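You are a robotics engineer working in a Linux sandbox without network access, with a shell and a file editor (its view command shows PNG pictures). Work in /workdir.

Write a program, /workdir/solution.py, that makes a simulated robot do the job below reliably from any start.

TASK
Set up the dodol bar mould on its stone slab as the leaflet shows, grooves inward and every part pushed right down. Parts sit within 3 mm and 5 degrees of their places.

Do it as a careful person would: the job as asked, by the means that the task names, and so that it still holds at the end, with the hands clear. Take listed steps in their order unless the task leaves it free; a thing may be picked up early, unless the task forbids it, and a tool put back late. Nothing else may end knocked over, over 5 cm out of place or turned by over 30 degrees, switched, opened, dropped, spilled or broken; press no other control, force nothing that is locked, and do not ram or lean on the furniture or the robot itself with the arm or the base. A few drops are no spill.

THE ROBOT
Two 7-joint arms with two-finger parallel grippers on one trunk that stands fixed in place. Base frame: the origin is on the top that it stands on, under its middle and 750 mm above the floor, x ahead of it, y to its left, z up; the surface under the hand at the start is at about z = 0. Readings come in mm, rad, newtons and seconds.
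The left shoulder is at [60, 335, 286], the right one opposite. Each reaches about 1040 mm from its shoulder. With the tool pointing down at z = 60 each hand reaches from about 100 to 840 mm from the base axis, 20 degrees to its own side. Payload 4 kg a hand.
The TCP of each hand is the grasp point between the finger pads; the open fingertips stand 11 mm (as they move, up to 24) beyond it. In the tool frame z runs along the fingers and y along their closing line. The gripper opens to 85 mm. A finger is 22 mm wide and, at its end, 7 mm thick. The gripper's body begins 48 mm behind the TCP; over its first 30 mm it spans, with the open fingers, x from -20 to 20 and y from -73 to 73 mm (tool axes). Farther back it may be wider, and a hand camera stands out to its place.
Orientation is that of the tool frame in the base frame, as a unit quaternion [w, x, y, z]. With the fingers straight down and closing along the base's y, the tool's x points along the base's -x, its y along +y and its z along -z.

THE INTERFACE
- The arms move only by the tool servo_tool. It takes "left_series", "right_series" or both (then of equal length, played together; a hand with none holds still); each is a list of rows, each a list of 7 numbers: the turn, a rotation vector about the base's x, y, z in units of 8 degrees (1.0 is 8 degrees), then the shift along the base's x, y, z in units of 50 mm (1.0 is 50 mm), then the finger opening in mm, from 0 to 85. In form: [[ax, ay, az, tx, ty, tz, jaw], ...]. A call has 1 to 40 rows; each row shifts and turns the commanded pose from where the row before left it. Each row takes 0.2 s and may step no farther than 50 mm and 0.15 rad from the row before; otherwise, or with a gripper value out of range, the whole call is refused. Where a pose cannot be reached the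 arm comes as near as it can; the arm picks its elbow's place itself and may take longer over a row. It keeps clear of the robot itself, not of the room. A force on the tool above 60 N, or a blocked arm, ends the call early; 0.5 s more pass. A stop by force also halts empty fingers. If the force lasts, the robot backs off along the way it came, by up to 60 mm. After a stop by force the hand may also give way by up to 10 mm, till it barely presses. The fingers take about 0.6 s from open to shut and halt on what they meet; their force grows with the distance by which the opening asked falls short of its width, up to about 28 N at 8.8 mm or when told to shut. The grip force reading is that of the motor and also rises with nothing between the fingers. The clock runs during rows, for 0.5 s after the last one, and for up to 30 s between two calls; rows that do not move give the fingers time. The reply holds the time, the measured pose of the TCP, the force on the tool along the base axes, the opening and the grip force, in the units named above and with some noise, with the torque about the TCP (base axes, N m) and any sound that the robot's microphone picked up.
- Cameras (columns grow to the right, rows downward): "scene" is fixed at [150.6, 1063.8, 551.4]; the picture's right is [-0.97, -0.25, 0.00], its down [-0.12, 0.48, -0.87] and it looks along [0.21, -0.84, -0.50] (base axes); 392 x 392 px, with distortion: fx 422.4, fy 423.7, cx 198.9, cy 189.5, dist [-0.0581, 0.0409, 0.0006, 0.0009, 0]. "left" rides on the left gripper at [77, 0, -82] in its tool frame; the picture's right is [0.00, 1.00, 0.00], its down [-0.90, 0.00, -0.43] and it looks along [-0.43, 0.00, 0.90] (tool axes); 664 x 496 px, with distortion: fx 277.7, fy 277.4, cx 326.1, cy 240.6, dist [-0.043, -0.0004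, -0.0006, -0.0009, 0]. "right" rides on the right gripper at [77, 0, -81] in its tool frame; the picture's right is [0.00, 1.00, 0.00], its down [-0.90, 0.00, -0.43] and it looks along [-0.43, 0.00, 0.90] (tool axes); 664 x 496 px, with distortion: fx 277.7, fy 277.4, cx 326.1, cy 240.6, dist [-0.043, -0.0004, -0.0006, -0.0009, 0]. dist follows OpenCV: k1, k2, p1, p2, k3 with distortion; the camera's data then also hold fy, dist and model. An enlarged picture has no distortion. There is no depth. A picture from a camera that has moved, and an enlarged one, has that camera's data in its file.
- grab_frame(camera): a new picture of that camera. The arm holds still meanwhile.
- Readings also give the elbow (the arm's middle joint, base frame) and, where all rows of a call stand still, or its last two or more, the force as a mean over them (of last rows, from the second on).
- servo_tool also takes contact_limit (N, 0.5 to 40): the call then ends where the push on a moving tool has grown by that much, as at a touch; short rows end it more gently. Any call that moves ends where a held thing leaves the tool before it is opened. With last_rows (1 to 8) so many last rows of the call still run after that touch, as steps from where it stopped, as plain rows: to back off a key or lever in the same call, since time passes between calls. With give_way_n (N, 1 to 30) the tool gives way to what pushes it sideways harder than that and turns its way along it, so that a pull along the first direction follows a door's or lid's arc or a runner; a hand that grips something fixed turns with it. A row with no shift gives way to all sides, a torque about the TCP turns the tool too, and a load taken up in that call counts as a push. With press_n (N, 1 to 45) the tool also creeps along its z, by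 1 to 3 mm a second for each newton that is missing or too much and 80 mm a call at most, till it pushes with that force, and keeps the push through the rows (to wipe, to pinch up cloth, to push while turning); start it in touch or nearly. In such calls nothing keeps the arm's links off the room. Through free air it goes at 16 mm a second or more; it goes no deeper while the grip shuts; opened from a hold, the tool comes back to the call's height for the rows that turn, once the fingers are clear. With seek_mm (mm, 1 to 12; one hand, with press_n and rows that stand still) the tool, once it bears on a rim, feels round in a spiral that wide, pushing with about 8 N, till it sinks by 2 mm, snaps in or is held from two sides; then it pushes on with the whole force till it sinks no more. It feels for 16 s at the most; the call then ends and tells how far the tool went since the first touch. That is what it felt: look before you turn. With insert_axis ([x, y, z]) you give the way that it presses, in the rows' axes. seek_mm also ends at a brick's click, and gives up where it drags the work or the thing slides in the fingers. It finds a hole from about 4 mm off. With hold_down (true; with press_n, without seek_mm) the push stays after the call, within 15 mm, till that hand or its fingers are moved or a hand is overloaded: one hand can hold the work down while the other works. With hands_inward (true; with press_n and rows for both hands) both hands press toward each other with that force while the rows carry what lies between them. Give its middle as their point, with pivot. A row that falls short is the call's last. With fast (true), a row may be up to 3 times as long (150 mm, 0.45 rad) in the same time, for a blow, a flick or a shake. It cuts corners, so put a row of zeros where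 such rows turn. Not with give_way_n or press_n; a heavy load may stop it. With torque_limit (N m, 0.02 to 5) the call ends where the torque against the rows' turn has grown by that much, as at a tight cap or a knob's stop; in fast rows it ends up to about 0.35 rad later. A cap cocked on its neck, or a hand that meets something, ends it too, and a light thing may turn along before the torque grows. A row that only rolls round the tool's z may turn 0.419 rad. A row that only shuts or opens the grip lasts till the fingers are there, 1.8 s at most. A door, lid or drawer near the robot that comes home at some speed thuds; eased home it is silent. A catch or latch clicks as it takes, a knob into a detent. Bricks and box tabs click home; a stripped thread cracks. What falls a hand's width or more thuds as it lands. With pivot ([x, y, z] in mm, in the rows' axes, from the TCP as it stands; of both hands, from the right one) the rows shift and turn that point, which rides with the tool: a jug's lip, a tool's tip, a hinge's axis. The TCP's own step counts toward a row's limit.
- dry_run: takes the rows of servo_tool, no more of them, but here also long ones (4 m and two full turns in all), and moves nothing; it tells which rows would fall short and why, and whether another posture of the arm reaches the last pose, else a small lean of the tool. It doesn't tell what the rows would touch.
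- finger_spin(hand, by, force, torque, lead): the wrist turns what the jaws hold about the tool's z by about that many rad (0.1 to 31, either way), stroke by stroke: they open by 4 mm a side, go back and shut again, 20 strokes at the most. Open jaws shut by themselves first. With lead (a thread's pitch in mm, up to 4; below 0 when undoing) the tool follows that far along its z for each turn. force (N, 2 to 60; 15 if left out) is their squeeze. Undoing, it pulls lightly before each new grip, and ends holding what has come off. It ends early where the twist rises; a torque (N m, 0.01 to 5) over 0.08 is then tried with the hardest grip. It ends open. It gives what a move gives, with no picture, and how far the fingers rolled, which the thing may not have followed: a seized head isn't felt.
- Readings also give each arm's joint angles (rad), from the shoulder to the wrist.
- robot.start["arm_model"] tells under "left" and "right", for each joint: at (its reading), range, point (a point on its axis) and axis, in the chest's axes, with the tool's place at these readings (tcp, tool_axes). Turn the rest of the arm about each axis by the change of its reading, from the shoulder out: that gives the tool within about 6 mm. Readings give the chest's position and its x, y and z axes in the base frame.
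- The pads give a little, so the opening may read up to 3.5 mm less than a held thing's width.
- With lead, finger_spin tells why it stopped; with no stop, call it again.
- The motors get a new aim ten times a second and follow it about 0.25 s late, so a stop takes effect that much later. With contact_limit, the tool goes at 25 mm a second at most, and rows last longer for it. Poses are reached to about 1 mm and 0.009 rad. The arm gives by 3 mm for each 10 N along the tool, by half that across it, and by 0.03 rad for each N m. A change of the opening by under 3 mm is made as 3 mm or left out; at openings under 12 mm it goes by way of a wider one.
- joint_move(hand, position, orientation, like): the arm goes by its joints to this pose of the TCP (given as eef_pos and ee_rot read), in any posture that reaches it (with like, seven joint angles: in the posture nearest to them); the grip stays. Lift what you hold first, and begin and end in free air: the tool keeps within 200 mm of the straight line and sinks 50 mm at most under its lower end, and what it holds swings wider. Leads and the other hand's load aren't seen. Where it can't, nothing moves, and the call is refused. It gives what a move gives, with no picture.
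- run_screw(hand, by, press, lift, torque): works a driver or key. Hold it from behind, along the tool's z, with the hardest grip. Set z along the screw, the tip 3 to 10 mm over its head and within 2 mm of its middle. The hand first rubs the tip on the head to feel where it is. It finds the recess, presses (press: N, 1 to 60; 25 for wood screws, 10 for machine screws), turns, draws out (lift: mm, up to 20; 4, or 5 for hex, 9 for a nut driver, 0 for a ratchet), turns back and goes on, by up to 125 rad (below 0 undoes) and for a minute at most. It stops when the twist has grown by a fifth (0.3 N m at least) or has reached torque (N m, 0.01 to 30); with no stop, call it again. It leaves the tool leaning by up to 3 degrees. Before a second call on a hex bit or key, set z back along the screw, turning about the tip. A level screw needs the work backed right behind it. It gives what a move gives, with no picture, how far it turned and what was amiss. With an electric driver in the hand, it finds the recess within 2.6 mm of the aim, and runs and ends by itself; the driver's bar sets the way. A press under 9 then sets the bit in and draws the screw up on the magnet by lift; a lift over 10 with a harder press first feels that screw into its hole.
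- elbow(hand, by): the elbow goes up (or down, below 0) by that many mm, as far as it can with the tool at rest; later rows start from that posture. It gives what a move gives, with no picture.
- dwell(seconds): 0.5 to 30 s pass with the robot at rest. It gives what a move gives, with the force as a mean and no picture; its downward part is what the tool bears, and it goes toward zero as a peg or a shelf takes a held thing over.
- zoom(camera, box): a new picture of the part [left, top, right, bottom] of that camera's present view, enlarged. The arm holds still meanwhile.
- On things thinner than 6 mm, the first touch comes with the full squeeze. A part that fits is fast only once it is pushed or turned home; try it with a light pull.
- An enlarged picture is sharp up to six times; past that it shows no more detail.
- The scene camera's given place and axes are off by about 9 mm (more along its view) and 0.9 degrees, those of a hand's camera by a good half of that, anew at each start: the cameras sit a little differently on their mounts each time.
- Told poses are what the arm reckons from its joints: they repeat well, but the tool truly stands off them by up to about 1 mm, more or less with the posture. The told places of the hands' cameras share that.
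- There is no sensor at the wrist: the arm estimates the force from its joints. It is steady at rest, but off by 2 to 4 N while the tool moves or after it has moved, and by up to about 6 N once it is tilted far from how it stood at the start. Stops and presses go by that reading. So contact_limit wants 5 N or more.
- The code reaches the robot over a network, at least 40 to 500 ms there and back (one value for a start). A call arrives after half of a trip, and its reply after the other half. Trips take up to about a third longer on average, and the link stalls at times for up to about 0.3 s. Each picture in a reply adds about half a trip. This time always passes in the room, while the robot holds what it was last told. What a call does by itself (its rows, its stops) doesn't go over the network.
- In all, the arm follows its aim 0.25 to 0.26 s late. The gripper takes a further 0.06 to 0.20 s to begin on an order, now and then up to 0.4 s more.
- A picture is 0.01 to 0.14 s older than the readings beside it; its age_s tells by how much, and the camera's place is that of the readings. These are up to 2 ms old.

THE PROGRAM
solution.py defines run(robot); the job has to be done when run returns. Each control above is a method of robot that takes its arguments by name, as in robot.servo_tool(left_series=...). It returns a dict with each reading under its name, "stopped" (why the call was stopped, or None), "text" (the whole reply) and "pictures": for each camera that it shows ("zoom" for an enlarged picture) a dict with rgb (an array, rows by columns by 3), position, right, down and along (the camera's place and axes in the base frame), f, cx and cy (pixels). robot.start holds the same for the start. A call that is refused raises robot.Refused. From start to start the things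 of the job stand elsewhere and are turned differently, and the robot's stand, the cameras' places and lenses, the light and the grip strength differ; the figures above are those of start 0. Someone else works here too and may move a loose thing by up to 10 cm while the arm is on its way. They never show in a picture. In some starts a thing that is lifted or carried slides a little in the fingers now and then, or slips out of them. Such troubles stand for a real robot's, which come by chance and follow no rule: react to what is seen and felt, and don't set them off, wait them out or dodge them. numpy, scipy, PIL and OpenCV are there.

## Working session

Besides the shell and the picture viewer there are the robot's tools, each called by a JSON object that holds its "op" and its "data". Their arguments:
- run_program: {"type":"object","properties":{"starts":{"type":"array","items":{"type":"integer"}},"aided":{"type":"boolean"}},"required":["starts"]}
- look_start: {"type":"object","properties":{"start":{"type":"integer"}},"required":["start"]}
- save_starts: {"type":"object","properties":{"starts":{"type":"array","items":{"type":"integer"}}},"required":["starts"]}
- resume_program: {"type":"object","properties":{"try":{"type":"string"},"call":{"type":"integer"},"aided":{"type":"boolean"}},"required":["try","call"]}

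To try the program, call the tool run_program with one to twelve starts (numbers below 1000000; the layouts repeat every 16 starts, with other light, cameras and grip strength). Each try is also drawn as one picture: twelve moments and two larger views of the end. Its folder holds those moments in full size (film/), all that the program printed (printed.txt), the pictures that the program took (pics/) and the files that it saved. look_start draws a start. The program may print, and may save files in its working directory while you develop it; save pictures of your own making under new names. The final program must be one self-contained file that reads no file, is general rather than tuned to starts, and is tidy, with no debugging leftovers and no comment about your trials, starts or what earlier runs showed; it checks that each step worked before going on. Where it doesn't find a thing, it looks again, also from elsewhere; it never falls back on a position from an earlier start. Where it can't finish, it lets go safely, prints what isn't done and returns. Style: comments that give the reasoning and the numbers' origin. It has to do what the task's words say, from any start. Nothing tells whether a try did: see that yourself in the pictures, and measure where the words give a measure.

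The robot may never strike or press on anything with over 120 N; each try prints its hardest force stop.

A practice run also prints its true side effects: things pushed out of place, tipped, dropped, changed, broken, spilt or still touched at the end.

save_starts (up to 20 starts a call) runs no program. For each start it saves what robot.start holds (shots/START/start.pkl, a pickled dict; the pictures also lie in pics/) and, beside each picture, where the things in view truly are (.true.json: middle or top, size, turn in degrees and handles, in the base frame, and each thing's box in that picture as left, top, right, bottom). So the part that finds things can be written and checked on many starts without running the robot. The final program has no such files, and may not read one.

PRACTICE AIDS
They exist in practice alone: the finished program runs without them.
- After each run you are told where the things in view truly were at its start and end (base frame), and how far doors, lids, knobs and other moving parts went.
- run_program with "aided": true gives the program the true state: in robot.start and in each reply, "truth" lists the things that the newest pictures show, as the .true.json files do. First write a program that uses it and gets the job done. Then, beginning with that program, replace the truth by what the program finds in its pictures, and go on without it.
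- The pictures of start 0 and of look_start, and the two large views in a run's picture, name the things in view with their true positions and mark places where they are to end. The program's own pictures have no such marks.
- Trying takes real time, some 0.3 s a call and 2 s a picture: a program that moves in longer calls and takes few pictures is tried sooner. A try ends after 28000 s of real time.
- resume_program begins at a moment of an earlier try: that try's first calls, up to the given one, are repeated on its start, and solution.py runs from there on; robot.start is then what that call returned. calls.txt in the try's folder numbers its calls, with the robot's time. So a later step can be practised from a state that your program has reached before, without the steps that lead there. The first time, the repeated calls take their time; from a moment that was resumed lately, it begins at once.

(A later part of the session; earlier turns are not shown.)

```bash
cd /workdir && cat src/70_bench.py
```

```text
# ---------------------------------------------------------------------------
# The bench: where everything is, how to get about, and how to look again.
# ---------------------------------------------------------------------------
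def looking_down(x, y, z, yaw, lean=0):
    """A tool pose; at yaw 180 the camera is on the far side, and lean swings the fingers away from it."""
    return shift(x, y, z) @ turn(Z, yaw) @ turn(Y, -lean) @ DOWN


def spots_in(low, high, count):
    return DICE.uniform(low, high, (count, 3))


class Bench:
    SLAB_DOUBT = (1.5, 1.5, 0.02, 0.005, 0.005, 0.5)  # once it is measured, the slab can only slide on the table

    def __init__(self, robot):
        self.robot, self.arms = robot, []
        self.arms += [Arm(robot, name, self.arms) for name in ("left", "right")]
        self.things, self.walls, self.slab, self.surveyed = [], Boxes(), None, False
        self.span = (-330, 330)  # the stretch of y that is known to be table

    def other(self, arm):
        return self.arms[arm is self.arms[0]]

    def loose(self, kind=None):
        return [t for t in self.things if t.kind in PARTS and t.parent is None and kind in (None, t.kind)]

    def placed(self, kind=None):
        return [t for t in self.things if self.slab and t.parent is self.slab and kind in (None, t.kind)]

    def but(self, *things):
        return [t for t in self.things if t not in things]

    def free_slots(self, kind):
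        return [slot for slot in SLOTS[kind] if not any(part.slot is slot for part in self.placed(kind))]

    def admit(self, part):
        """Count a part as placed if it sits in a free slot: the task's 3 mm and 5 degrees, less a margin."""
        for slot, symmetry in itertools.product(self.free_slots(part.kind), SYMMETRIES[part.kind]):
            distance, angle = apart(self.slab.local @ slot, part.world() @ symmetry)
            if distance < 2.5 and angle < 4:
                part.hang_on(self.slab)
                part.local, part.slot = part.local @ symmetry, slot
                return True
        return False

    # Getting about ---------------------------------------------------------
    def obstacles(self, *ignored):
        """All that stands still, except the arms' own columns."""
        held = [arm.held for arm in self.arms]
        return TABLE + STAND + self.walls + Boxes.join(t.solid() for t in self.but(*held, *ignored))

    def columns(self):
        return Boxes.join(arm.column for arm in self.arms)

    def posture(self, arm, T, obstacles):
        """The best posture for T whose links keep clear of the obstacles, or None."""
        obstacles += self.other(arm).column
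        return next((q for q in arm.postures(T) if arm.links(q).gap(obstacles, 15) > 12), None)

    @staticmethod
    def between(arm, a, b):
        """Postures on the way from a to b, as joint_move takes it, about 25 mm apart."""
        steps = int(apart(*(arm.chain.forward(q)[0] for q in (a, b)))[0] / 25 + np.abs(a - b).max() / 0.15) + 2
        return np.linspace(a, b, steps + 1)[1:-1]

    def clear_way(self, arm, stops, obstacles):
        """Whether the arm gets from each posture to the next with room to spare: 25 mm at the hand, 8 mm at the links."""
        load, solid = arm.load(), obstacles + self.columns()

        def gaps(q):
            return np.array([load.moved(arm.chain.forward(q)[0]).gap(solid, 40), arm.links(q).gap(obstacles, 15)])

        for a, b in zip(stops, stops[1:]):
            at_ends = np.minimum(gaps(a), gaps(b))  # a leg that begins or ends in a tight place may stay nearly as tight
            need = np.minimum((25, 8), np.minimum(0.7 * at_ends, at_ends - 1))
            line = np.linspace(*(arm.chain.forward(q)[0][:3, 3] for q in (a, b)), 20)
            for q in self.between(arm, a, b):
                place = arm.chain.forward(q)[0][:3, 3]
                # joint_move takes no way that dips by 50 mm or strays 200 mm from the straight line.
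                if place[2] < line[:, 2].min() - 40 or length(line - place).min() > 180 or (gaps(q) < need).any():
                    return False
        return True

    def route(self, arm, goal, obstacles):
        """Stops (pose, posture) on the way to goal: direct if that is clear, else higher or in shorter legs."""
        here, last = arm.tool(), self.posture(arm, goal, obstacles)
        load, solid = arm.load(), obstacles + self.columns()
        if last is None or load.moved(goal).gap(solid) < 3:
            return None
        middle = arm.chain.forward((arm.q + last) / 2)[0]
        middle[:3, 3] = (here[:3, 3] + goal[:3, 3]) / 2
        inward = middle.copy()
        inward[0, 3] = 340  # midway between the robot and the leaflet
        detours = [[], [middle], [raised(middle, 80)], [raised(inward, 80)], [raised(inward, 200)]]
        out, into = (T @ shift(z=-90) for T in (here, goal))  # straight back along the fingers
        detours += [[out], [into], [out, into]]
        for height in (80, 180):
            detours += [[raised(T, height) for T in via] for via in ([here], [goal], [here, goal], [here, inward, goal])]
        for place, yaw in zip(spots_in((-120, -200, 50), (150, 200, 300), 30), itertools.cycle((0, 180, 90, -90))):
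            detours += [[shift(*place) @ inward], [looking_down(*(inward[:3, 3] + place), yaw)]]
        for via in detours:
            postures = [self.posture(arm, T, obstacles) for T in via] + [last]
            if (all(q is not None for q in postures) and all(load.moved(T).gap(solid, 20) > 15 for T in via)
                    and self.clear_way(arm, [arm.q, *postures], obstacles)):
                return list(zip([*via, goal], postures))
        return None

    def way(self, arm, goal):
        """A route past the other arm as that stands now."""
        return self.route(arm, goal, self.obstacles() + self.other(arm).body().grown(8))

    def follow(self, arm, stops):
        for T, q in stops:
            arm.swing(T, q)

    def travel(self, arm, goal):
        """Move through free air; the other arm withdraws if it is in the way."""
        stops = self.way(arm, goal)
        if stops is None:
            wanted = self.route(arm, goal, self.obstacles() + self.other(arm).mast)
            if wanted:
                postures = [arm.q] + [q for _, q in wanted]
                swept = [q for a, b in zip(postures, postures[1:]) for q in (*self.between(arm, a, b)[::3], b)]
                self.withdraw(self.other(arm), Boxes.join(arm.body(q) for q in swept))
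                stops = self.way(arm, goal)
        if stops is None:
            raise Failed(f"the {arm.name} arm has no clear way to {goal[:3, 3].round()}")
        self.follow(arm, stops)

    def berths(self, arm, busy):
        """Poses on an arm's own side, above the leaflet's height and well away from the busy boxes."""
        beside = max(250, arm.side * (self.slab.local[1, 3] if self.slab else 0) + 330)
        for z, out, x in itertools.product((340, 450), (0, 130, 260), (380, 480, 280, 160)):
            T = looking_down(x, arm.side * (beside + out), z, 180)
            q = self.posture(arm, T, self.obstacles() + busy.grown(10))
            if q is not None and arm.load().moved(T).gap(busy + self.obstacles()) > 45:
                yield T

    def withdraw(self, arm, busy=Boxes(), may_wait=True):
        """Take an arm to a berth; if the other arm hems it in, that one goes first."""
        for T in itertools.islice(self.berths(arm, busy), 2 if may_wait else 8):
            stops = [] if max(apart(arm.tool(), T)) < 5 else self.way(arm, T)
            if stops is not None:
                return self.follow(arm, stops)
        if not may_wait:
            raise Failed(f"the {arm.name} arm can't withdraw")
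        self.withdraw(self.other(arm), may_wait=False)
        return self.withdraw(arm, busy, may_wait=False)

    # Looking ---------------------------------------------------------------
    def photo(self, arm, focus=None):
        """A picture from a hand's camera, enlarged on the focus points if there are any."""
        robot = STAND + self.columns()
        for each in self.arms:
            body = finger_boxes(each.opening) + PALM if each is arm else hand_boxes(each.opening, 0)
            robot += body.grown(2).moved(each.tool())
        robot += self.other(arm).links(self.other(arm).q)
        box = None if focus is None else self.frame(arm, focus)
        if box:
            picture = self.robot.zoom(camera=arm.name, box=box)["pictures"]["zoom"]
        else:
            picture = self.robot.grab_frame(camera=arm.name)["pictures"][arm.name]
        arm.read_picture(picture)
        view = View(picture, arm.hand, arm.mount, robot)
        view.table = None if box else table_tints(view, self.span)
        view.table = arm.table = arm.table if view.table is None else view.table
        view.arm = arm
        SHOTS.append(None); view.number = len(SHOTS)  # dev
        return view

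    @staticmethod
    def frame(arm, points):
        """The part of a camera's picture that holds the points, or None if that is most of it."""
        picture = arm.picture
        p = carry(inverse(arm.tool() @ arm.mount.local), points)
        pixels = p[:, :2] / np.maximum(p[:, 2:], 20) * picture["f"] + [picture["cx"], picture["cy"]]
        size = np.array(picture["rgb"].shape[1::-1])
        low, high = np.clip(pixels.min(0) - 10, 0, size), np.clip(pixels.max(0) + 10, 0, size)
        half = size / 2 * max(((high - low) / size).max(), 1 / 5)  # sharp up to six times
        if half[0] > 0.4 * size[0]:
            return None
        middle = np.clip((low + high) / 2, half, size - half)
        return np.r_[middle - half, middle + half].round().astype(int).tolist()

    @staticmethod
    def stations(views):
        """The doubts of the places that the pictures were taken from: the tool stands up to 1 mm off its told pose."""
        return {view.station: (0.5, 0.5, 0.5, 0.06, 0.06, 0.06) for view in views}

    def look_from(self, arm, poses):
        """A picture from each of the poses that the arm can get to."""
        views = []
        for T in poses:
            try:
                self.travel(arm, T)
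            except Failed as failure:
                note("   no view:", failure)  # dev
                continue
            views.append(self.photo(arm))
        return views

    def survey(self):
        """Find the slab, calibrate the cameras on it, and find the wall. Returns the pictures."""
        # The hand that is farther on the other's side goes first. 380 mm is well above the leaflet.
        arms = sorted(self.arms, key=lambda arm: arm.side * arm.tool()[1, 3])
        views = []
        for x, y, lean in ((400, 200, 0), (300, 330, 0), (450, 150, 10)):
            for arm in arms:
                views += self.look_from(arm, [looking_down(x, arm.side * y, 380, 180, lean)])
            self.slab = self.rough_slab(views)
            if self.slab:
                break
        else:
            raise Failed("the slab is nowhere to be seen")
        self.things = [self.slab]
        self.span = self.slab.local[1, 3] + np.array([-500, 500])
        views += self.look_all_over()
        self.calibrate(views)
        self.find_wall(views)
        self.surveyed = True
        return views

    def take_stock(self):
        """Find everything anew, since anything may have been moved or have fallen."""
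        views = self.look_all_over() if self.surveyed else self.survey()
        self.check_built(views)
        # A part is likely where it was, or in or just above a place, where it is too hidden to show by its colour.
        likely = self.loose() + [Thing(kind, self.slab.local @ slot) for kind in reversed(SLOTS)
                                 for slot in self.free_slots(kind)]
        self.find_furniture(views)
        self.confirm(likely, views)
        self.find_parts(views)
        for arm in self.arms:
            if self.missing():
                views = views + self.look_into_corners(arm)
                self.find_parts(views)
        fit(views, self.things, {**{t: (2, 2, 2, 2, 2, 2) for t in self.loose()}, self.slab: self.SLAB_DOUBT,
                                 **self.stations(views),
                                 **{arm.mount: (1, 1, 1, 0.2, 0.2, 0.2) for arm in self.arms}}, (1.5, 1))
        dump("stock", views, self.things)  # dev
        for part in self.loose():
            self.admit(part)

    def look_all_over(self):
        """Each hand takes five pictures of its side of the table and three of the slab."""
        for arm in self.arms:
            self.withdraw(arm)
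        return [view for arm in self.arms for view in self.look_beside(arm) + self.look_at_slab(arm)]

    def look_at_slab(self, arm):
        """Three pictures from around the slab; the arm then withdraws."""
        above = [looking_down(*self.slab.local[:3, 3], yaw, lean) @ shift(-45, 0, -210)
                 for yaw, lean in ((180 - arm.side * 100, 0), (180, 15), (180 + arm.side * 100, 15))]
        views = self.look_from(arm, above)
        self.withdraw(arm)
        return views

    def missing(self):
        return [kind for kind, count in PARTS.items() if sum(t.kind == kind for t in self.things) < count]

    def find_slab_again(self, views):
        """The slab, with all that is built on it: where it was, or else where its colour shows."""
        slab = self.slab
        share = best_fit(views, slab, {slab: self.SLAB_DOUBT}, (4, 2, 1), self.but(slab), enough=0.8)
        before = slab.local
        rough = share < 0.8 and self.rough_slab(views)  # shifted along its edges, it still fits half of them
        if rough:
            slab.local = min((rough.local @ turn(Z, a) for a in (0, 180)), key=lambda T: apart(T, before)[1])
            anew = best_fit(views, slab, {slab: (6, 6, 0.5, 0.05, 0.05, 3)}, (12, 6, 3, 1.5), self.placed(), 20, 0.8)
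            share, slab.local = max((share, before), (anew, slab.local), key=lambda found: found[0])
        if share < 0.6:
            raise Failed("the slab is nowhere to be seen")

    def check_built(self, views):
        """Forget the placed parts that the pictures don't show in their places."""
        slab = self.slab
        self.find_slab_again(views)
        fit(views, [slab, *self.placed()], {slab: self.SLAB_DOUBT, **self.stations(views)}, (2, 1.5, 1), self.things)
        for part in self.placed():
            part.local, seeing = part.slot, nearest_views(views, part.world()[:3, 3], 6)
            share = best_fit(seeing, part, {part: (0.7, 0.7, 1, 1, 0.5, 0.5)}, (2, 1), self.but(part), tries=3, enough=0.75)
            note("placed", part.kind, share, six(inverse(part.slot) @ part.local))  # dev
            part.hang_on(None)
            if share < 0.55 or not self.admit(part):
                self.things.remove(part)

    def look_into_corners(self, arm):
        """Pictures of the table's back, far end and front on the arm's side, which the first ones hardly show."""
        y = self.slab.local[1, 3]
        views = self.look_from(arm, [looking_down(x, y + arm.side * aside, 330, yaw, lean) for x, aside, yaw, lean in (
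            (330, 100, 180, 25), (400, 100, 0, 10), (430, 300, 0, 15), (400, 430, arm.side * 90, 20),
            (330, 430, 180 - arm.side * 30, 25), (330, 250, 180, 25))])
        self.withdraw(arm)
        return views

    def look_beside(self, arm):
        """Five pictures of the arm's side of the slab, where the parts boards lie."""
        y = self.slab.local[1, 3] + arm.side * 310
        return self.look_from(arm, [looking_down(x, y + aside, 330, yaw, lean) for x, aside, yaw, lean in (
            (480, -30, 90, 8), (290, -30, 90, 8), (330, 0, 180, 15), (290, 30, -90, 8), (480, 30, -90, 8))])

    @staticmethod
    def rough_slab(views):
        """The slab by its colour alone, since the cameras aren't calibrated yet."""
        views = [v for v in views if v.table is not None]
        search = Search("slab", views, [])
        seeds = search.seeds(spots_in((150, -600, SLAB_TOP), (600, 600, SLAB_TOP), 3000)) if views else []
        if len(seeds) < 20:
            return None
        T = search.best(seeds)
        return Thing("slab", T) if search.score(T[None])[0] > 0.3 * 260 * 170 else None

    def calibrate(self, views):
        """The cameras sit up to 15 mm and 0.7 degrees off their told places. The slab's edges show by how much."""
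        for arm in self.arms:
            own = [v for v in views if v.arm is arm]
            free = {self.slab: (6, 6, 0.5, 0.1, 0.1, 2), arm.mount: (4, 4, 8, 0.5, 0.5, 0.5)}
            share = best_fit(own, self.slab, free, (8, 5, 3, 1.5), tries=20, enough=0.95)
            note("calibrated", arm.name, share, (arm.mount.local - arm.told_mount)[:3, 3], show(self.slab.local))  # dev
            if share < 0.6:
                raise Failed(f"the {arm.name} camera's pictures of the slab don't agree")
        fit(views, [self.slab], {self.slab: (2, 2, 0.5, 0.1, 0.1, 1),
                                 **{arm.mount: (3, 3, 3, 0.3, 0.3, 0.3) for arm in self.arms}}, (2, 1))

    def all_spots(self):
        """Where parts may be: all over the table within reach, up to the top of the finished mould."""
        y = self.slab.local[1, 3]
        spots = spots_in((0, y - 650, 0), (700, y + 650, 90), 150000)
        return spots[~self.walls.grown(20).hold(spots)]

    def find_wall(self, views):
        """The wall on the right, where the table's colour gives way to its grey."""
        y = self.slab.local[1, 3]
        for view in views:
            view.colours = view.colours or colour_maps(view)
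        for edge in np.arange(y - 250, y - 900, -10):
            line = np.c_[np.arange(100, 600, 20), np.full(25, edge), np.zeros(25)]
            votes = np.concatenate([v.sample(v.colours["wall"].astype(np.float32), pixels[None])[0][v.inside(pixels)]
                                    for v in views for pixels in [v.project(line)[0]]])
            if len(votes) > 10 and votes.mean() > 0:  # its dark foot begins about 30 mm sooner
                self.walls += Boxes.spanning((-400, 1000, edge - 300, edge + 30, 0, 1500))
                break

    def find_furniture(self, views):
        """The leaflet and the two parts boards. The leaflet is in the arms' way, so it is never forgotten."""
        leaflets = [t for t in self.things if t.kind == "leaflet"]
        self.things, spots = [self.slab, *self.placed()], self.all_spots()[:10000]
        leaflet = find("leaflet", views, self.things, spots[spots[:, 0] > 420])
        if leaflet and not leaflets:  # the back wall stands behind its prop
            self.walls += Boxes.spanning((leaflet.local[0, 3] + 200, 1200, -1200, 1200, 0, 1500))
        self.things += [leaflet] if leaflet else leaflets
        for _ in range(2):
            tray = find("tray", views, self.things, spots[spots[:, 0] < 520])
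            if tray:
                stands = [Thing(kind, turn(Z, angle), tray) for kind in ("rests", "fins") for angle in (0, 180)]
                self.things += [tray, max(stands, key=lambda s: support(views, s, self.things, 0.6)[0])]
        note("furniture", [(t.kind, show(t.world())) for t in self.things if t.kind not in PARTS], self.walls.centres + self.walls.halves * [-1, 1, 0])  # dev

    def confirm(self, guesses, views):
        """Add the parts that the pictures show at or near the guesses."""
        for guess in guesses:
            seeing = nearest_views(views, guess.local[:3, 3], 8)
            share, part = settle(guess, seeing, self.things, (2, 1, 4, 2, 2, 1), rounds=2)
            if share > 0.5: note("likely", guess.kind, share, show(part.local))  # dev
            if share > 0.78 and guess.kind in self.missing():
                self.things.append(part)

    def find_parts(self, views):
        """Add the parts that are missing, as far as the pictures show them."""
        spots = self.all_spots()
        for kind, count in PARTS.items():
            while sum(t.kind == kind for t in self.things) < count:
                part = find(kind, views, self.things, spots)
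                if part is None:
                    break
                self.things.append(part)
                note("found", kind, show(part.local), support(nearest_views(views, part.local[:3, 3], 8), part, self.things))  # dev
```

```bash
cd /workdir && cat src/80_plan.py
```

```text
# ---------------------------------------------------------------------------
# Planning: how to hold a part, how to pass it on, and where to watch it from.
# ---------------------------------------------------------------------------
# tool: the tool's pose in the part's frame. placing: whether the part can go into the mould held like this.
Grasp = collections.namedtuple("Grasp", "tool width cost placing")
Pick = collections.namedtuple("Pick", "cost arm part grasp opening")
Setting = collections.namedtuple("Setting", "cost slot symmetry opening")
Handover = collections.namedtuple("Handover", "giver_pose grasp")
Push = collections.namedtuple("Push", "arm opening tool way")


def grasp_family(frame, width, offsets, tips, placing):
    """Grasps that come down the frame's z and close along its y, with the fingertips at one of the heights."""
    for x, (depth, tip), pitch, yaw in itertools.product(offsets, enumerate(tips), (0, 15, -15, 30, -30, 45, -45), (0, 180)):
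        lowest = tip + 11 * abs(np.sin(np.radians(pitch)))  # the corner of a finger that is 22 mm wide
        tool = frame @ shift(x, 0, lowest) @ turn(Y, pitch) @ turn(Z, yaw) @ DOWN @ shift(z=-fingertip(width))
        # Off its middle a part's weight twists it in the fingers, and a leaning hand pushes it askew.
        yield Grasp(tool, width, abs(x) / 20 + abs(pitch) / 10 + 1.5 * depth, placing)


def flat_grasps(part):
    """Grasps across the height of a rail or board that lies on its side: square to it, or upright where it leans."""
    up, half = part.world()[2, :3], part.shape.half
    lean = np.degrees(np.arctan2(-up[1], up[2]))
    square = 90 * np.sign(lean)
    if part.kind == "clip" or abs(lean - square) > 40:
        return []
    grasps = []
    for angle in (square, lean) if abs(lean - square) > 3 else (square,):
        corners = Boxes(np.zeros(3), half).corners()[0] @ turn(X, angle)[:3, :3]
        tips = corners[:, 2].min() + half[1] * np.array([0.4, 1.0])
        grasps += grasp_family(turn(X, angle), round(np.ptp(corners[:, 1])), half[0] * np.linspace(-0.9, 0.9, 9), tips, False)
    return grasps


ENDWISE = turn(Y, 90)  # for a part that has come to lean steeply on something
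STRIP = shift(z=-3)    # the middle of a clip's strip
GRASPS = {
    "rail": [*grasp_family(np.eye(4), 20, range(-100, 101, 20), (-6, 4), True)],
    "end board": [*grasp_family(np.eye(4), 12, range(-36, 37, 12), (-4, 6), True),
                  *grasp_family(ENDWISE, 12, (0, 12), (25, 35), False)],
    "divider": [*grasp_family(np.eye(4), 4, range(-36, 37, 12), (0, 10), True),
                *grasp_family(ENDWISE, 4, (0, 15), (25, 35), False)],
    # A clip goes in by its grip. Fallen, it is lifted by the strip: by its faces beside the grip, or by its edges.
    "clip": [*grasp_family(np.eye(4), 12, (0, 8, -8), (3,), True),
             *(g for a in (90, -90) for g in grasp_family(STRIP @ turn(X, a), 4, (37,), (-5.5, 0), False)),
             *(g for a in (0, 180) for g in grasp_family(STRIP @ turn(X, a), 15.6, (37, 55), (-9,), False)),
             *grasp_family(STRIP @ ENDWISE, 15.6, (0,), (45,), False)],
}


def openings(width):
    """A roomy and a tight opening for a width. Under 12 mm the fingers would swing wider on their way."""
    return width + 16, max(width + 6, 13)


def levelled(T):
    """An upright part's pose without a slight roll, which the pictures tell poorly and the fingers undo anyway."""
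    roll = (np.degrees(np.arctan2(T[2, 1], T[2, 2])) + 90) % 180 - 90
    return T @ turn(X, -roll) if abs(roll) < 12 and abs(T[2, 0]) < 0.7 else T


def all_grasps(kind):
    return [grasp._replace(tool=symmetry @ grasp.tool) for symmetry in SYMMETRIES[kind] for grasp in GRASPS[kind]]


def steep(T):
    """Whether a tool points down, give or take 50 degrees."""
    return T[2, 2] < -0.64


def by_cost(candidates, judge):
    """The plans that judge makes of the candidates, cheapest first. Each begins with a cost; judge only adds to it."""
    plans = []
    for candidate in sorted(candidates, key=lambda c: c[0]):
        while plans and plans[0].cost <= candidate[0]:
            yield plans.pop(0)
        plan = judge(*candidate)
        if plan:
            plans = sorted([*plans, plan], key=lambda p: p.cost)
    yield from plans


class Planner(Bench):
    STAND_OFF = 100.0  # from here a hand's camera sees all of the part that it is about to take
    HOVER = 35.0       # a carried part arrives this far above its entry
    mishaps = 0        # since the last part was gained

    def seat(self, slot):
        """A slot's pose as the rails truly stand, for they have half a millimetre of play on their pins."""
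        rails = sorted(self.placed("rail"), key=lambda rail: rail.slot[1, 3])
        if len(rails) == 2:
            a, b = (carry(rail.local @ inverse(rail.slot), [slot[0, 3], rail.slot[1, 3], RAIL_HEIGHT]) for rail in rails)
            slot = shift(*(a + b)[:2] / 2, slot[2, 3]) @ turn(Z, heading(b - a))
        return self.slab.local @ slot

    def reaches(self, arm, poses, obstacles):
        """Whether the arm can take its hand through the poses without turning the wrist round on the way."""
        postures = [self.posture(arm, T, obstacles) for T in poses]
        return all(q is not None for q in postures) and np.ptp(postures, axis=0).max() < 1

    @staticmethod
    def room(T, opening, obstacles, back=0):
        """The least clearance, up to 10 mm, of the hand at T and on its way there from so far back."""
        return min(hand_boxes(opening).moved(T @ shift(z=-b)).gap(obstacles, 10) for b in {0, back / 4, back / 2, back})

    def setting(self, arm, part, in_hand):
        """The best way for an arm to put in a part that it holds like this, or None."""
        kind, other = part.kind, self.other(arm)
        obstacles = self.obstacles(part) + other.mast
        in_the_way = Boxes.join(t.solid() for t in self.loose() if t is not part)
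        width = 2 * np.abs(in_hand[1, :3]) @ (SHAPES[kind].half if kind != "clip" else [0, 6, 17])

        def judge(cost, slot, symmetry, T):
            hover = raised(T, ENTRY[kind] + self.HOVER)
            if (part.shape.solid.moved(self.seat(slot)).gap(in_the_way) < 1
                    or not self.reaches(arm, [T, hover, T @ shift(z=-70)], obstacles)):
                return None
            for extra, opening in enumerate(openings(round(width))):
                if min(self.room(T, opening, obstacles, 70), self.room(hover, opening, obstacles)) > 2.5:
                    return Setting(cost + extra, slot, symmetry, opening)
            return None

        candidates = []
        for slot, symmetry in itertools.product(self.free_slots(kind), SYMMETRIES[kind]):
            T = self.seat(slot) @ inverse(in_hand @ symmetry)
            if steep(T) and abs(T[2, 1]) < 0.2:
                # The far slot first, so that the hand need not reach over what it has built.
                candidates.append((-0.005 * length(T[:3, 3] - arm.chain.shoulder) + 0.3 * T[0, 0], slot, symmetry, T))
        return next(by_cost(candidates, judge), None)

    def picks(self, parts, placing):
        """The ways to take one of the parts, best first; with placing, only by grasps that suit the mould."""
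        around = {(arm, part): self.obstacles(part) + self.other(arm).mast for arm in self.arms for part in parts}

        def judge(cost, arm, part, grasp, T):
            obstacles = around[arm, part]
            if not self.reaches(arm, [T, T @ shift(z=-self.STAND_OFF), raised(T, 110)], obstacles):
                return None
            obstacles += arm.column
            if min(self.room(raised(T, height), grasp.width, obstacles) for height in (0, 50, 100)) < 0.3:
                return None
            obstacles += part.shape.solid.moved(levelled(part.world()))
            gap, opening = max((min(self.room(T, opening, obstacles, self.STAND_OFF), 5), opening)
                               for opening in openings(grasp.width))
            return Pick(cost + 1.2 * (5 - gap), arm, part, grasp, opening) if gap > 0.5 else None

        candidates = []
        for part in parts:
            P = levelled(part.world())
            on_slab = P[2, 3] > SLAB_TOP and self.slab.solid().gap(part.solid()) < 45  # it is in the others' way
            for arm, grasp in itertools.product(self.arms, all_grasps(part.kind) + flat_grasps(part)):
                T = P @ grasp.tool
                if steep(T) and (grasp.placing or not placing):
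                    across = max(0, arm.side * (self.slab.local[1, 3] - P[1, 3]))  # on the other arm's side
                    cost = grasp.cost + 3 * (1 + T[2, 2]) + min(across / 50, 5) + 0.2 * T[0, 0] - 20 * on_slab
                    cost += max(0, self.mishaps - 1) * DICE.random()  # what fails again and again is tried otherwise
                    candidates.append((cost, arm, part, grasp, T))
        return by_cost(candidates, judge)

    def needed(self, arm, T):
        """The room that an arm takes up while it goes in to T along its fingers and lifts from there."""
        poses = [T, T @ shift(z=-self.STAND_OFF), raised(T, 110)]
        postures = [self.posture(arm, T, self.obstacles() + self.other(arm).mast) for T in poses]
        return Boxes.join(arm.body(q) for q in postures if q is not None)

    def plan_fetch(self, kind):
        """The pick for the next part: one that leads straight to the mould if there is any, else by a handover."""
        for direct in (True, False):
            for plan in itertools.islice(self.picks(self.loose(kind), direct), 150 if direct else 25):
                arm, part, grasp = plan.arm, plan.part, plan.grasp
                goes_on = (self.setting(arm, part, inverse(grasp.tool)) if direct
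                           else self.handover(arm, part, grasp.tool, grasp.width))
                busy = self.needed(arm, levelled(part.world()) @ grasp.tool)
                if goes_on and next(self.berths(self.other(arm), busy), None) is not None:
                    return plan
        return None

    def push_ways(self, part, obstacles):
        """The shifts that a part is free to make, those first that leave a hand the most room to grasp it."""
        P = part.world()
        grasps = [g for g in all_grasps(part.kind) + flat_grasps(part) if (P @ g.tool)[2, 2] < -0.95]
        home = unit(np.array([350, self.slab.local[1, 3], P[2, 3]]) - P[:3, 3])  # away from the table's edges
        merits = []
        # Within 20 degrees of square to a face, a finger doesn't slip along it.
        for face, slant, distance in itertools.product(range(0, 360, 90), (0, 20, -20), (8, 16, 30, 60, 100, 150)):
            way = distance * turn(Z, heading(P[:3, 0]) + face + slant)[:3, 0]
            path = [shift(*way * share + 2.5 * Z) for share in (0.25, 0.5, 0.75, 1)]
            jam = min(0, *(part.solid().moved(M).gap(obstacles, 1) for M in path))
            room = max((self.room(shift(*way) @ P @ g.tool, g.width + 16, obstacles) for g in grasps), default=0)
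            aloof = part.solid().moved(shift(*way + 20 * Z)).gap(obstacles, 20)  # from what is taller than the stands
            gain = 7 - distance / 50 if room > 2 else room + distance / 100  # if none is enough, a long one changes most
            merit = gain + aloof / 5 + 3 * jam + home @ way / 100
            merits.append((merit + 0.4 * self.mishaps * DICE.random(), way))
        return [way for _, way in sorted(merits, key=lambda m: -m[0])]

    @staticmethod
    def beside(part, way, aside):
        """A random opening and pose of a hand with a fingertip 1 mm short of the part, to push it that way; or None."""
        # The shut fingers push steadily. One finger of the open, tilted hand gets into a narrower gap.
        opening, roll = [(0, 0), (0, 20), (0, -20), (WIDE_OPEN, 15), (WIDE_OPEN, -15)][DICE.integers(5)]
        P, solid, way = part.world(), part.solid(), unit(way)
        T = turn(Z, heading(P[:3, 0]) + 90 * DICE.integers(4)) @ turn(Y, DICE.choice([0, 0, 25, -25])) @ turn(X, roll) @ DOWN
        corners = finger_boxes(opening).moved(T).corners().reshape(-1, 3)
        tip = corners[corners[:, 2] < corners[:, 2].min() + 12]
        heights = solid.corners()[..., 2]
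        low = max(heights.min(), 0) + 0.8
        height = low + DICE.random() ** 2 * max(heights.max() - 3 - low, 0)
        T[:2, 3] = (P[:3, 3] + aside * cross(Z, way) - (length(part.shape.half) + 100) * way - tip.mean(0))[:2]
        T[2, 3] = height - tip[:, 2].min()
        for _ in range(12):
            gap = hand_boxes(opening).moved(T).gap(solid)
            if gap < 1.3:
                bites = finger_boxes(opening).moved(shift(*5 * way + 2 * Z) @ T).gap(solid) < 0
                return (opening, T) if bites else None
            T = shift(*(gap - 1) * way) @ T
        return None

    def plan_push(self, part):
        """How to push a part that no grasp fits into the open."""
        obstacles = self.obstacles(part) + self.columns()
        arms = sorted(self.arms, key=lambda arm: -arm.side * (part.local[1, 3] - self.slab.local[1, 3]))
        for way, spread in itertools.product(self.push_ways(part, obstacles), np.linspace(0, part.shape.half[0], 200)):
            opening, T = self.beside(part, way, spread * DICE.uniform(-1, 1)) or (0, None)
            if T is None or any(self.room(shift(*way * share) @ T, opening, obstacles) < 0.4 for share in np.linspace(0, 1, 8)):
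                continue
            ends = [T, shift(*way) @ T]
            ups = [raised(at, height) for at in ends for height in (15, 40, self.STAND_OFF)]
            if (all(self.room(at, opening, obstacles) > 0.4 for at in ups)
                    and all(self.room(at, opening, part.solid()) > 0.4 for at in ups[:3])):
                for arm in arms:
                    if self.reaches(arm, ends + ups, self.obstacles(part) + self.other(arm).mast):
                        return Push(arm, opening, T, way)
        raise Failed(f"no hand can get at the {part.kind}")

    def handover(self, giver, part, held_by, width):
        """Where the giver, whose tool has the pose held_by on the part, offers it and how the other hand takes it."""
        taker = self.other(giver)
        giving = Boxes.join(hand_boxes(opening).moved(held_by @ shift(z=-back))
                            for opening, back in ((round(width), 0), (round(width) + 16, 0), (round(width) + 16, 35)))
        for grasp in sorted(all_grasps(part.kind), key=lambda g: g.cost):
            if (grasp.placing and grasp.tool[:3, 2] @ held_by[:3, 2] < 0.3
                    and self.room(grasp.tool, grasp.width + 20, giving, 80) > 6
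                    and self.room(grasp.tool, grasp.width + 20, part.shape.solid) > 1
                    and self.setting(taker, part, inverse(grasp.tool))):
                T = self.meeting(giver, part, held_by, grasp.tool)
                if T is not None:
                    return Handover(T, grasp)
        return None

    def meeting(self, giver, part, held_by, taken_by):
        """The giver's pose for a handover: the hands lean toward each other, each from its own side."""
        taker, obstacles = self.other(giver), self.obstacles(part)
        across = unit(held_by[:3, 2] - taken_by[:3, 2]) * -giver.side
        down = held_by[:3, 2] + taken_by[:3, 2] + 0.01 * held_by[:3, 0]
        up = -unit(down - (down @ across) * across)
        upright = pose(axes=np.array([cross(across, up), across, up]))
        middle = carry(upright, (held_by[:3, 3] + taken_by[:3, 3]) / 2)
        for yaw, x, y, z in itertools.product((0, 25, -25, 50, -50), (350, 420), (0, 100, -100), (190, 280)):
            P = shift(x, y, z) @ turn(Z, yaw) @ shift(*-middle) @ upright
            A, B = P @ held_by, P @ taken_by
            if all(self.reaches(arm, [T, T @ shift(z=-90)], obstacles) and self.room(T, WIDE_OPEN, obstacles, 90) >= 10
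                   for arm, T in ((giver, A), (taker, B))) and part.shape.solid.moved(P).gap(obstacles) > 30:
                if giver.links(self.posture(giver, A, obstacles)).gap(taker.links(self.posture(taker, B, obstacles))) > 40:
                    return A
        return None

    def posts(self, watcher, P, half, hiding, busy):
        """Tool poses from which the watcher sees a part of this half size at P, most nearly from its side first."""
        obstacles, corners = self.obstacles() + busy, carry(P, Boxes(np.zeros(3), half).corners()[0])
        candidates = []
        for azimuth, elevation, distance, lift in itertools.product(range(0, 360, 15), (25, 35, 48), (280, 340, 410), (8, -8, 24)):
            out = (turn(Z, azimuth) @ turn(Y, -elevation))[:3, 0]
            cost = 3 * (out @ P[:3, 0]) ** 2 - 0.7 * watcher.side * out[1] + abs(elevation - 33) / 30 + distance / 200
            # The camera looks 25 degrees off the fingers; lift raises the part clear of them in the picture.
            candidates.append((cost + 0.3 * (lift != 8), azimuth - 180, 90 - elevation - 25 + lift, P[:3, 3] + distance * out))
        for _, yaw, lean, eye in sorted(candidates, key=lambda c: c[0]):
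            T = looking_down(0, 0, 0, yaw, lean)
            T[:3, 3] = eye - carry(T, watcher.mount.local[:3, 3])
            if (hand_boxes(WIDE_OPEN).moved(T).gap(obstacles + self.columns(), 30) > 22
                    and (hiding + finger_boxes(WIDE_OPEN).moved(T)).hides(corners, eye).sum() <= 2
                    and self.posture(watcher, T, obstacles) is not None):
                yield T

    def free_places(self, part):
        """Poses for a part on the bare table, lying on the face that is lowest now, the nearest first."""
        P = part.world()
        k = np.abs(P[2, :3]).argmax()
        tilt = cross(P[:3, k] * np.sign(P[2, k]), Z)
        P = pose(P[:3, 3], rodrigues(unit(tilt) * np.arcsin(length(tilt))) @ P[:3, :3])
        others = STAND + self.walls + self.columns() + Boxes.join(t.solid() for t in self.but(part) if t.kind != "tray")
        trays = Boxes.join(t.solid() for t in self.things if t.kind == "tray")
        places = itertools.product(range(160, 500, 30), np.arange(*self.span, 30), (0, 90))
        for x, y, yaw in sorted(places, key=lambda p: length(p[:2] - P[:2, 3]) + p[2]):
            T = shift(x, y) @ turn(Z, yaw) @ pose(axes=P[:3, :3])
            T = raised(T, -part.shape.solid.moved(T).corners()[..., 2].min())
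            feet = part.shape.solid.moved(T).corners().reshape(-1, 3) * [1, 1, 0] + TRAY_TOP / 2 * Z
            if trays.hold(feet).all():
                T = raised(T, TRAY_TOP)
            if part.shape.solid.moved(T).gap(others) > 25 and part.shape.solid.moved(T).gap(trays) > -2:
                yield T
```

```bash
cd /workdir && cat src/90_job.py
```

```text
# ---------------------------------------------------------------------------
# The job: fetch a part, put it in, see that it sits, and so on to the last.
# ---------------------------------------------------------------------------
class Job(Planner):
    TOUCH = 8.0        # N; the force reading is off by up to 4 N in motion
    CARRY = 115.0      # a carried part's underside clears the finished mould, which is 90 mm high
    PATIENCE = 16      # mishaps in a row, with no part gained, after which the job is given up

    # Taking a part ---------------------------------------------------------
    def pick(self, plan):
        arm, part, grasp = plan.arm, plan.part, plan.grasp
        note("pick", part.kind, show(part.world()), arm.name, "cost", plan.cost, "grasp", show(grasp.tool), plan.opening)  # dev
        T = levelled(part.world()) @ grasp.tool
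        self.withdraw(self.other(arm), self.needed(arm, T))
        arm.grip(plan.opening)
        self.travel(arm, T @ shift(z=-self.STAND_OFF))
        views = []
        for back in (40, 0):  # look before each leg, since someone may have moved things meanwhile
            views.append(self.photo(arm))
            self.check_loose(views, part)
            T = levelled(part.world()) @ grasp.tool
            if arm.slide(T @ shift(z=-back), contact_limit=self.TOUCH) and apart(arm.tool(), T)[0] > 3:
                raise Failed(f"the hand met something on its way to the {part.kind}")
        if part.kind == "divider" and not grasp.placing:
            self.feel_for_ground(arm, grasp.width)
        self.take(arm, part, grasp)
        self.lift(arm)

    def feel_for_ground(self, arm, width):
        """A flat divider offers 4 mm of edge, too little to go by sight. The tips must just graze the ground when shut."""
        growth = fingertip(width) - fingertip(arm.jaw)
        arm.slide(arm.tool() @ shift(z=growth + 4), contact_limit=self.TOUCH, pace=1.5)
        note("   ground", growth, arm.force, arm.tool()[:3, 3])  # dev
        if growth > 2:
            arm.slide(arm.tool() @ shift(z=1 - growth))

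    def push(self, part):
        """No grasp fits where the part lies, so a fingertip pushes it toward more room."""
        arm, opening, T, way = self.plan_push(part)
        note("push", part.kind, show(part.world()), arm.name, opening, show(T), way)  # dev
        self.withdraw(self.other(arm), self.needed(arm, T) + self.needed(arm, shift(*way) @ T))
        arm.grip(opening)
        self.travel(arm, raised(T, self.STAND_OFF))
        if not arm.slide(T, contact_limit=self.TOUCH) or apart(arm.tool(), T)[0] < 2:
            arm.slide(shift(*way) @ arm.tool(), contact_limit=self.TOUCH)
            note("   pushed", arm.tool()[:3, 3] - T[:3, 3], arm.force)  # dev
            arm.slide(shift(*-unit(way)) @ arm.tool())
        self.lift(arm)

    def check_loose(self, views, part):
        """Refine a part's pose, and make sure that it and its neighbours are still where they were."""
        part.local = levelled(part.local)
        upright = np.abs(part.local[2, :3]) > 0.7  # pictures from above tell its height worse than the survey did
        doubt = np.r_[np.where(upright, 0.15, 2), np.where(upright, 1.5, (1, 0.5, 0.5))]
        best_fit(views, part, {part: doubt}, (3, 1.5, 1), self.but(part), tries=4, enough=0.8)
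        draw(views[-1], self.loose(), self.things, "pick")  # dev
        share = support(views[-1:], part, self.things, 0.5)[0]
        note("   sees True", part.kind, share, 99, show(part.world()))  # dev
        if share < 0.5:
            raise Failed(f"the {part.kind} isn't where it was")
        for thing in self.loose():
            if thing is not part and thing.solid().gap(part.solid(), 200) < 150:
                seen = Thing(thing.kind, thing.local)  # off to the side of the picture it may seem 3 mm off
                fit(views[-1:], [seen], {seen: (2, 2, 2, 1, 1, 1)}, (5, 2), self.but(thing))
                share, count = support(views[-1:], seen, self.but(thing), 1.5)
                note("   sees False", thing.kind, share, count)  # dev
                if share < 0.3 and count > 40:
                    raise Failed(f"the {thing.kind} beside it isn't where it was")

    def take(self, arm, part, grasp):
        """Shut the fingers on a part. They square it, so it then sits in them as the grasp says."""
        arm.grip(0)
        arm.width = grasp.width
        note("   gripped", arm.opening, arm.force)  # dev
        if not arm.grips():
            raise Failed(f"the fingers shut to {arm.opening} mm on the {part.kind}, not to {grasp.width} mm")
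        arm.held, part.parent, part.local = part, arm.hand, inverse(grasp.tool)

    def lift(self, arm):
        """Raise the hand and its load straight up into free air."""
        rise = self.CARRY - arm.load().moved(arm.tool()).corners()[..., 2].min()
        if rise > 0:
            arm.slide(raised(arm.tool(), min(rise, 20)), raised(arm.tool(), rise), pace=20)
        self.check_hold(arm)

    def check_hold(self, arm):
        if arm.held and not arm.grips():
            part, arm.held = arm.held, None
            self.things.remove(part)
            raise Failed(f"the {part.kind} slipped out of the fingers")

    def let_go(self, arm, opening, back=70):
        """Open the fingers and draw them off along their length."""
        part, arm.held = arm.held, None
        part.hang_on(None)
        arm.grip(opening)
        arm.slide(arm.tool() @ shift(z=-back), pace=20)

    @staticmethod
    def play(arm, slide, twist):
        """The doubt of a held part's pose: it can slide on the pads and twist between them, but no more."""
        closing = np.abs(arm.held.local[1, :3]) > 0.7
        doubt = np.r_[np.where(closing, 0.4, slide), np.where(closing, twist, 0.4)]
        doubt[3] = 2 * twist if closing[2] else doubt[3]  # held by its narrow faces, it can also roll
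        return doubt

    def fit_held(self, arm, views):
        """Find how the part sits in the fingers, allowing that it has slid."""
        part, before = arm.held, arm.held.local
        for slide, twist, reaches, tries in ((2, 2, (3, 1.5, 1), 2), (10, 10, (10, 5, 2.5, 1), 16)):
            part.local = before
            free = {part: self.play(arm, slide, twist), **self.stations(v for v in views if v.arm is not arm)}
            share = best_fit(views, part, free, reaches, self.but(part), tries, enough=0.85)
            note("   held", share, six(inverse(before) @ part.local))  # dev
            if share > 0.75:
                break
        if share < 0.45:
            part.local = before
            raise Failed(f"the pictures don't show how the {part.kind} sits in the fingers")

    def hand_over(self, giver):
        """Pass the held part to the other hand, which takes it the way that it goes into the mould."""
        part, taker = giver.held, self.other(giver)
        plan = self.handover(giver, part, inverse(part.local), giver.width)
        if plan is None:
            raise Failed(f"the {part.kind} can't be passed to the other hand")
        grasp = plan.grasp
        note("handover", show(plan.giver_pose), show(grasp.tool))  # dev
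        self.travel(giver, plan.giver_pose)
        self.check_hold(giver)
        taker.grip(grasp.width + 20)
        self.travel(taker, part.world() @ grasp.tool @ shift(z=-90))
        for back in (40, 0):
            views = [self.photo(arm) for arm in self.arms]
            self.fit_held(giver, views)
            for view in views: draw(view, [part], self.things, "pass")  # dev
            T = part.world() @ grasp.tool
            if self.room(T, taker.jaw, hand_boxes(giver.opening).moved(giver.tool()), 40) < 2:
                raise Failed(f"the {part.kind} has slid too far to be passed on")
            if taker.slide(T @ shift(z=-back), contact_limit=self.TOUCH):
                raise Failed(f"the hand met something on its way to the {part.kind}")
        self.take(taker, part, grasp)
        giver.held = None
        giver.grip(giver.width + 16)
        giver.slide(giver.tool() @ shift(z=-90), pace=20)
        self.check_hold(taker)
        self.withdraw(giver)
        return taker

    def put_down(self, arm):
        """Lay the held part on a free stretch of the table."""
        part, obstacles = arm.held, self.obstacles()
        for P in itertools.islice(self.free_places(part), 60):
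            T = P @ inverse(part.local)
            hover = raised(T, self.CARRY)
            if (self.room(T, arm.width + 16, obstacles + self.columns(), 70) > 0
                    and self.reaches(arm, [T, hover, T @ shift(z=-70)], obstacles + self.other(arm).mast)):
                self.withdraw(self.other(arm), self.needed(arm, T))
                self.travel(arm, hover)
                arm.slide(raised(T, -3), contact_limit=self.TOUCH)
                return self.let_go(arm, arm.width + 16)
        raise Failed(f"there is no free place for the {part.kind}")

    # Putting it in ---------------------------------------------------------
    def set_in(self, arm):
        part = arm.held
        setting = self.setting(arm, part, part.local)
        part.local, slot, entry = part.local @ setting.symmetry, setting.slot, ENTRY[part.kind]
        note("set", part.kind, arm.name, show(self.seat(slot)), "tool", show(self.above(arm, slot, 0)))  # dev
        self.travel(arm, self.above(arm, slot, entry + self.HOVER))
        self.check_hold(arm)
        self.take_post(arm, slot)
        self.check_mould(arm, slot)
        for _ in range(3):
            self.line_up(arm, slot)
            if self.insert(arm, slot):
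                break
            arm.slide(raised(arm.tool(), entry + 10 - self.height(part, slot)), pace=20)
        else:
            raise Failed(f"the {part.kind} doesn't go in")
        self.let_go(arm, setting.opening)
        self.check_seated(arm, part, slot)
        self.withdraw(self.other(arm))

    def above(self, arm, slot, height):
        """The tool's pose that holds the part so high above its place."""
        return raised(self.seat(slot), height) @ inverse(arm.held.local)

    def height(self, part, slot):
        return part.world()[2, 3] - self.seat(slot)[2, 3]

    def take_post(self, arm, slot):
        """Bring the other hand's camera to where it sees the part go in."""
        watcher, part = self.other(arm), arm.held
        entry, hand = ENTRY[part.kind], hand_boxes(round(arm.width) + 16)
        path = [self.above(arm, slot, h) for h in (0, entry, entry + self.HOVER)]
        path.append(path[0] @ shift(z=-70))
        postures = [arm.q] + [self.posture(arm, T, self.obstacles()) for T in path]
        busy = Boxes.join([hand.moved(T) for T in path] + [arm.links(q).grown(8) for q in postures if q is not None])
        hiding = hand.moved(path[1]) + STAND + self.columns()
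        watcher.open_wide()
        for T in itertools.islice(self.posts(watcher, raised(self.seat(slot), entry), part.shape.half, hiding, busy), 25):
            stops = [] if max(apart(watcher.tool(), T)) < 5 else self.way(watcher, T)
            if stops is not None:
                note("   post", (T @ watcher.mount.local)[:3, 3] - self.seat(slot)[:3, 3])  # dev
                return self.follow(watcher, stops)
        return self.withdraw(watcher, busy)  # its berth gives a view as well, though a poorer one

    def watch(self, arm, part, slot):
        """A picture from each hand; the watcher's is enlarged on the part and its place."""
        focus = np.r_[part.solid().corners(), part.shape.solid.moved(raised(self.seat(slot), 10)).corners()]
        return [self.photo(arm), self.photo(self.other(arm), focus.reshape(-1, 3))]

    def check_mould(self, arm, slot):
        """From high above: is the mould where it was, and how does the part sit in the fingers?"""
        views = [self.photo(each) for each in self.arms]
        built = [self.slab, *self.placed()]
        fit(views, built, {self.slab: self.SLAB_DOUBT, **self.stations(views)},
            (3, 1.5, 1), self.things)
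        share = support(views, self.slab, self.things)[0]
        note("   slab", share, show(self.slab.local))  # dev
        if share < 0.45:
            raise Failed("the slab isn't where it was")
        self.fit_held(arm, views)
        for view in views: draw(view, [arm.held, *built], self.things, "high")  # dev

    def measure(self, arm, slot):
        """Fit the held part and the mould in the same pictures, so that the cameras' own errors drop out."""
        part, views = arm.held, self.watch(arm, arm.held, slot)
        self.fit_held(arm, views)
        free = {part: self.play(arm, 1, 1) * [1, 0.5, 1, 0.5, 1, 0.5], **self.stations(views),
                **{rail: (0.3, 0.3, 0.1, 0.1, 0.05, 0.1) for rail in self.placed("rail")}}
        fit(views, [part, self.slab, *self.placed()], free, (1.5, 1, 0.7), self.things)
        for view in views: draw(view, [part, self.slab, *self.placed()], self.things, "low")  # dev

    def line_up(self, arm, slot):
        """Hover just over the entry, and correct till both ends of the part stand over their places."""
        part, height = arm.held, ENTRY[arm.held.kind] + 4
        ends = np.array([-X, X]) * part.shape.half[0] - part.shape.half[2] * Z
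        for _ in range(3):
            stopped = arm.slide(self.above(arm, slot, height), contact_limit=self.TOUCH)
            self.check_hold(arm)
            if stopped:
                arm.slide(raised(arm.tool(), 6))
            self.measure(arm, slot)
            miss = carry(inverse(self.seat(slot)) @ part.world(), ends) - ends
            note("   miss", miss.ravel(), "aim-told", arm.aim[:3, 3] - arm.told[:3, 3], "fit", arm.tool()[:3, 3] - arm.told[:3, 3])  # dev
            if np.abs(miss[:, :2]).max() < LEEWAY[part.kind]:
                break

    def insert(self, arm, slot):
        """Lower the part into its place and push it right down. Returns whether it got there."""
        part, entry = arm.held, ENTRY[arm.held.kind]
        arm.slide(self.above(arm, slot, entry - 5), contact_limit=self.TOUCH, pace=3)
        note("   entered", self.height(part, slot) - entry, arm.force, six(inverse(self.seat(slot)) @ part.world()))  # dev
        if self.height(part, slot) > entry - 3:
            arm.stay(press_n=10, seek_mm=2.5, insert_axis=[0, 0, -1])
            note("   sought", self.height(part, slot) - entry, arm.force, six(inverse(self.seat(slot)) @ part.world()), arm.text[:300])  # dev
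            if self.height(part, slot) > entry - 3:
                return False
        arm.slide(raised(arm.tool(), -self.height(part, slot) - 3), contact_limit=15, pace=5)
        note("   down", self.height(part, slot), arm.force, six(inverse(self.seat(slot)) @ part.world()))  # dev
        if self.height(part, slot) > 6:  # pressing would only wedge it
            raise Failed(f"something is in the way of the {part.kind}")
        arm.stay(4, press_n=20, insert_axis=[0, 0, -1])
        note("   pressed", self.height(part, slot), arm.force, six(inverse(self.seat(slot)) @ part.world()))  # dev
        self.check_hold(arm)
        return self.height(part, slot) < 2

    def check_seated(self, arm, part, slot):
        """With the fingers off it, see whether the part sits right down in its place."""
        views = self.watch(arm, part, slot)
        fit(views, [self.slab, *self.placed()], self.stations(views), (1.5, 1), self.things)
        part.local = self.seat(slot)
        share = best_fit(views, part, {part: (1, 1, 3, 1, 1, 0.5)}, (4, 2, 1), self.but(part), enough=0.85)
        note("   seated", share, six(inverse(self.slab.local @ slot) @ part.local))  # dev
        for view in views: draw(view, [part, self.slab, *self.placed()], self.things, "seated")  # dev
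        if share < 0.5 or not self.admit(part):
            raise Failed(f"the {part.kind} doesn't sit in its place")

    # The whole -------------------------------------------------------------
    def next_kind(self):
        return next((kind for kind in SLOTS if self.free_slots(kind)), None)

    def add_part(self, kind):
        plan = self.plan_fetch(kind)
        if plan is None:
            if not self.loose(kind):
                raise Failed(f"no loose {kind} is to be seen")
            self.push(min(self.loose(kind), key=lambda part: apart(part.local, self.slab.local)[0] * DICE.uniform(1, 2)))
            raise Failed(f"no grasp fitted the {kind} where it lay")
        self.pick(plan)
        arm = plan.arm
        if not self.setting(arm, arm.held, arm.held.local):
            arm = self.hand_over(arm)
        self.set_in(arm)

    def clear_hands(self):
        """Get both hands empty and into free air, from wherever a step ended."""
        for arm in sorted(self.arms, key=lambda arm: arm.held is not None):
            if arm.held and not arm.grips():
                self.things.remove(arm.held)
                arm.held = None
            if arm.held:
                self.lift(arm)
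                self.put_down(arm)
            elif arm.load().moved(arm.tool()).gap(self.obstacles() + self.other(arm).body()) < 25:
                arm.grip(max(arm.jaw, arm.opening + 6, 13))
                arm.slide(arm.tool() @ shift(z=-60), pace=20)
            self.lift(arm)
            arm.open_wide()

    def inspect(self):
        """A last look from all round the finished mould; it leaves both hands well clear."""
        for arm in self.arms:
            self.lift(arm)
            arm.open_wide()
        self.check_built([view for arm in self.arms for view in self.look_at_slab(arm)])
        if self.next_kind():
            raise Failed(f"one {self.next_kind()} is no longer in its place")

    def work(self):
        """Build the mould. After any mishap the hands are cleared and everything is looked for anew."""
        most = 0
        while self.mishaps < self.PATIENCE:
            try:
                self.clear_hands()
                self.take_stock()
                while self.next_kind():
                    self.add_part(self.next_kind())
                    if len(self.placed()) > most:
                        most, self.mishaps = len(self.placed()), 0
                return self.inspect()
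            except Failed as failure:
                note("FAILED", failure)  # dev
                print(f"Mishap: {failure}.")
                self.mishaps += 1
        return self.give_up()

    def give_up(self):
        """Leave the hands empty and clear. A part that has no free place is lowered till it rests, and let go."""
        with contextlib.suppress(Failed):
            self.clear_hands()
        for arm in self.arms:
            with contextlib.suppress(Failed):
                if arm.held:
                    arm.slide(raised(arm.tool(), -arm.tool()[2, 3]), contact_limit=self.TOUCH)
                    self.let_go(arm, arm.width + 16)
                    self.lift(arm)
                self.withdraw(arm)


def run(robot):
    job = Job(robot)
    if os.path.exists("/workdir/tmp/hook.py"): exec(open("/workdir/tmp/hook.py").read(), {**globals(), "job": job})  # dev
    try:  # dev
        job.work()  # dev
    except Exception: traceback.print_exc(file=__import__("sys").stdout)  # dev
    #FINAL job.work()
    undone = [f"{len(job.free_slots(kind))} x {kind}" for kind in SLOTS if job.free_slots(kind)]
    print("Not in place: " + ", ".join(undone) if undone else "The mould is set up.")
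```

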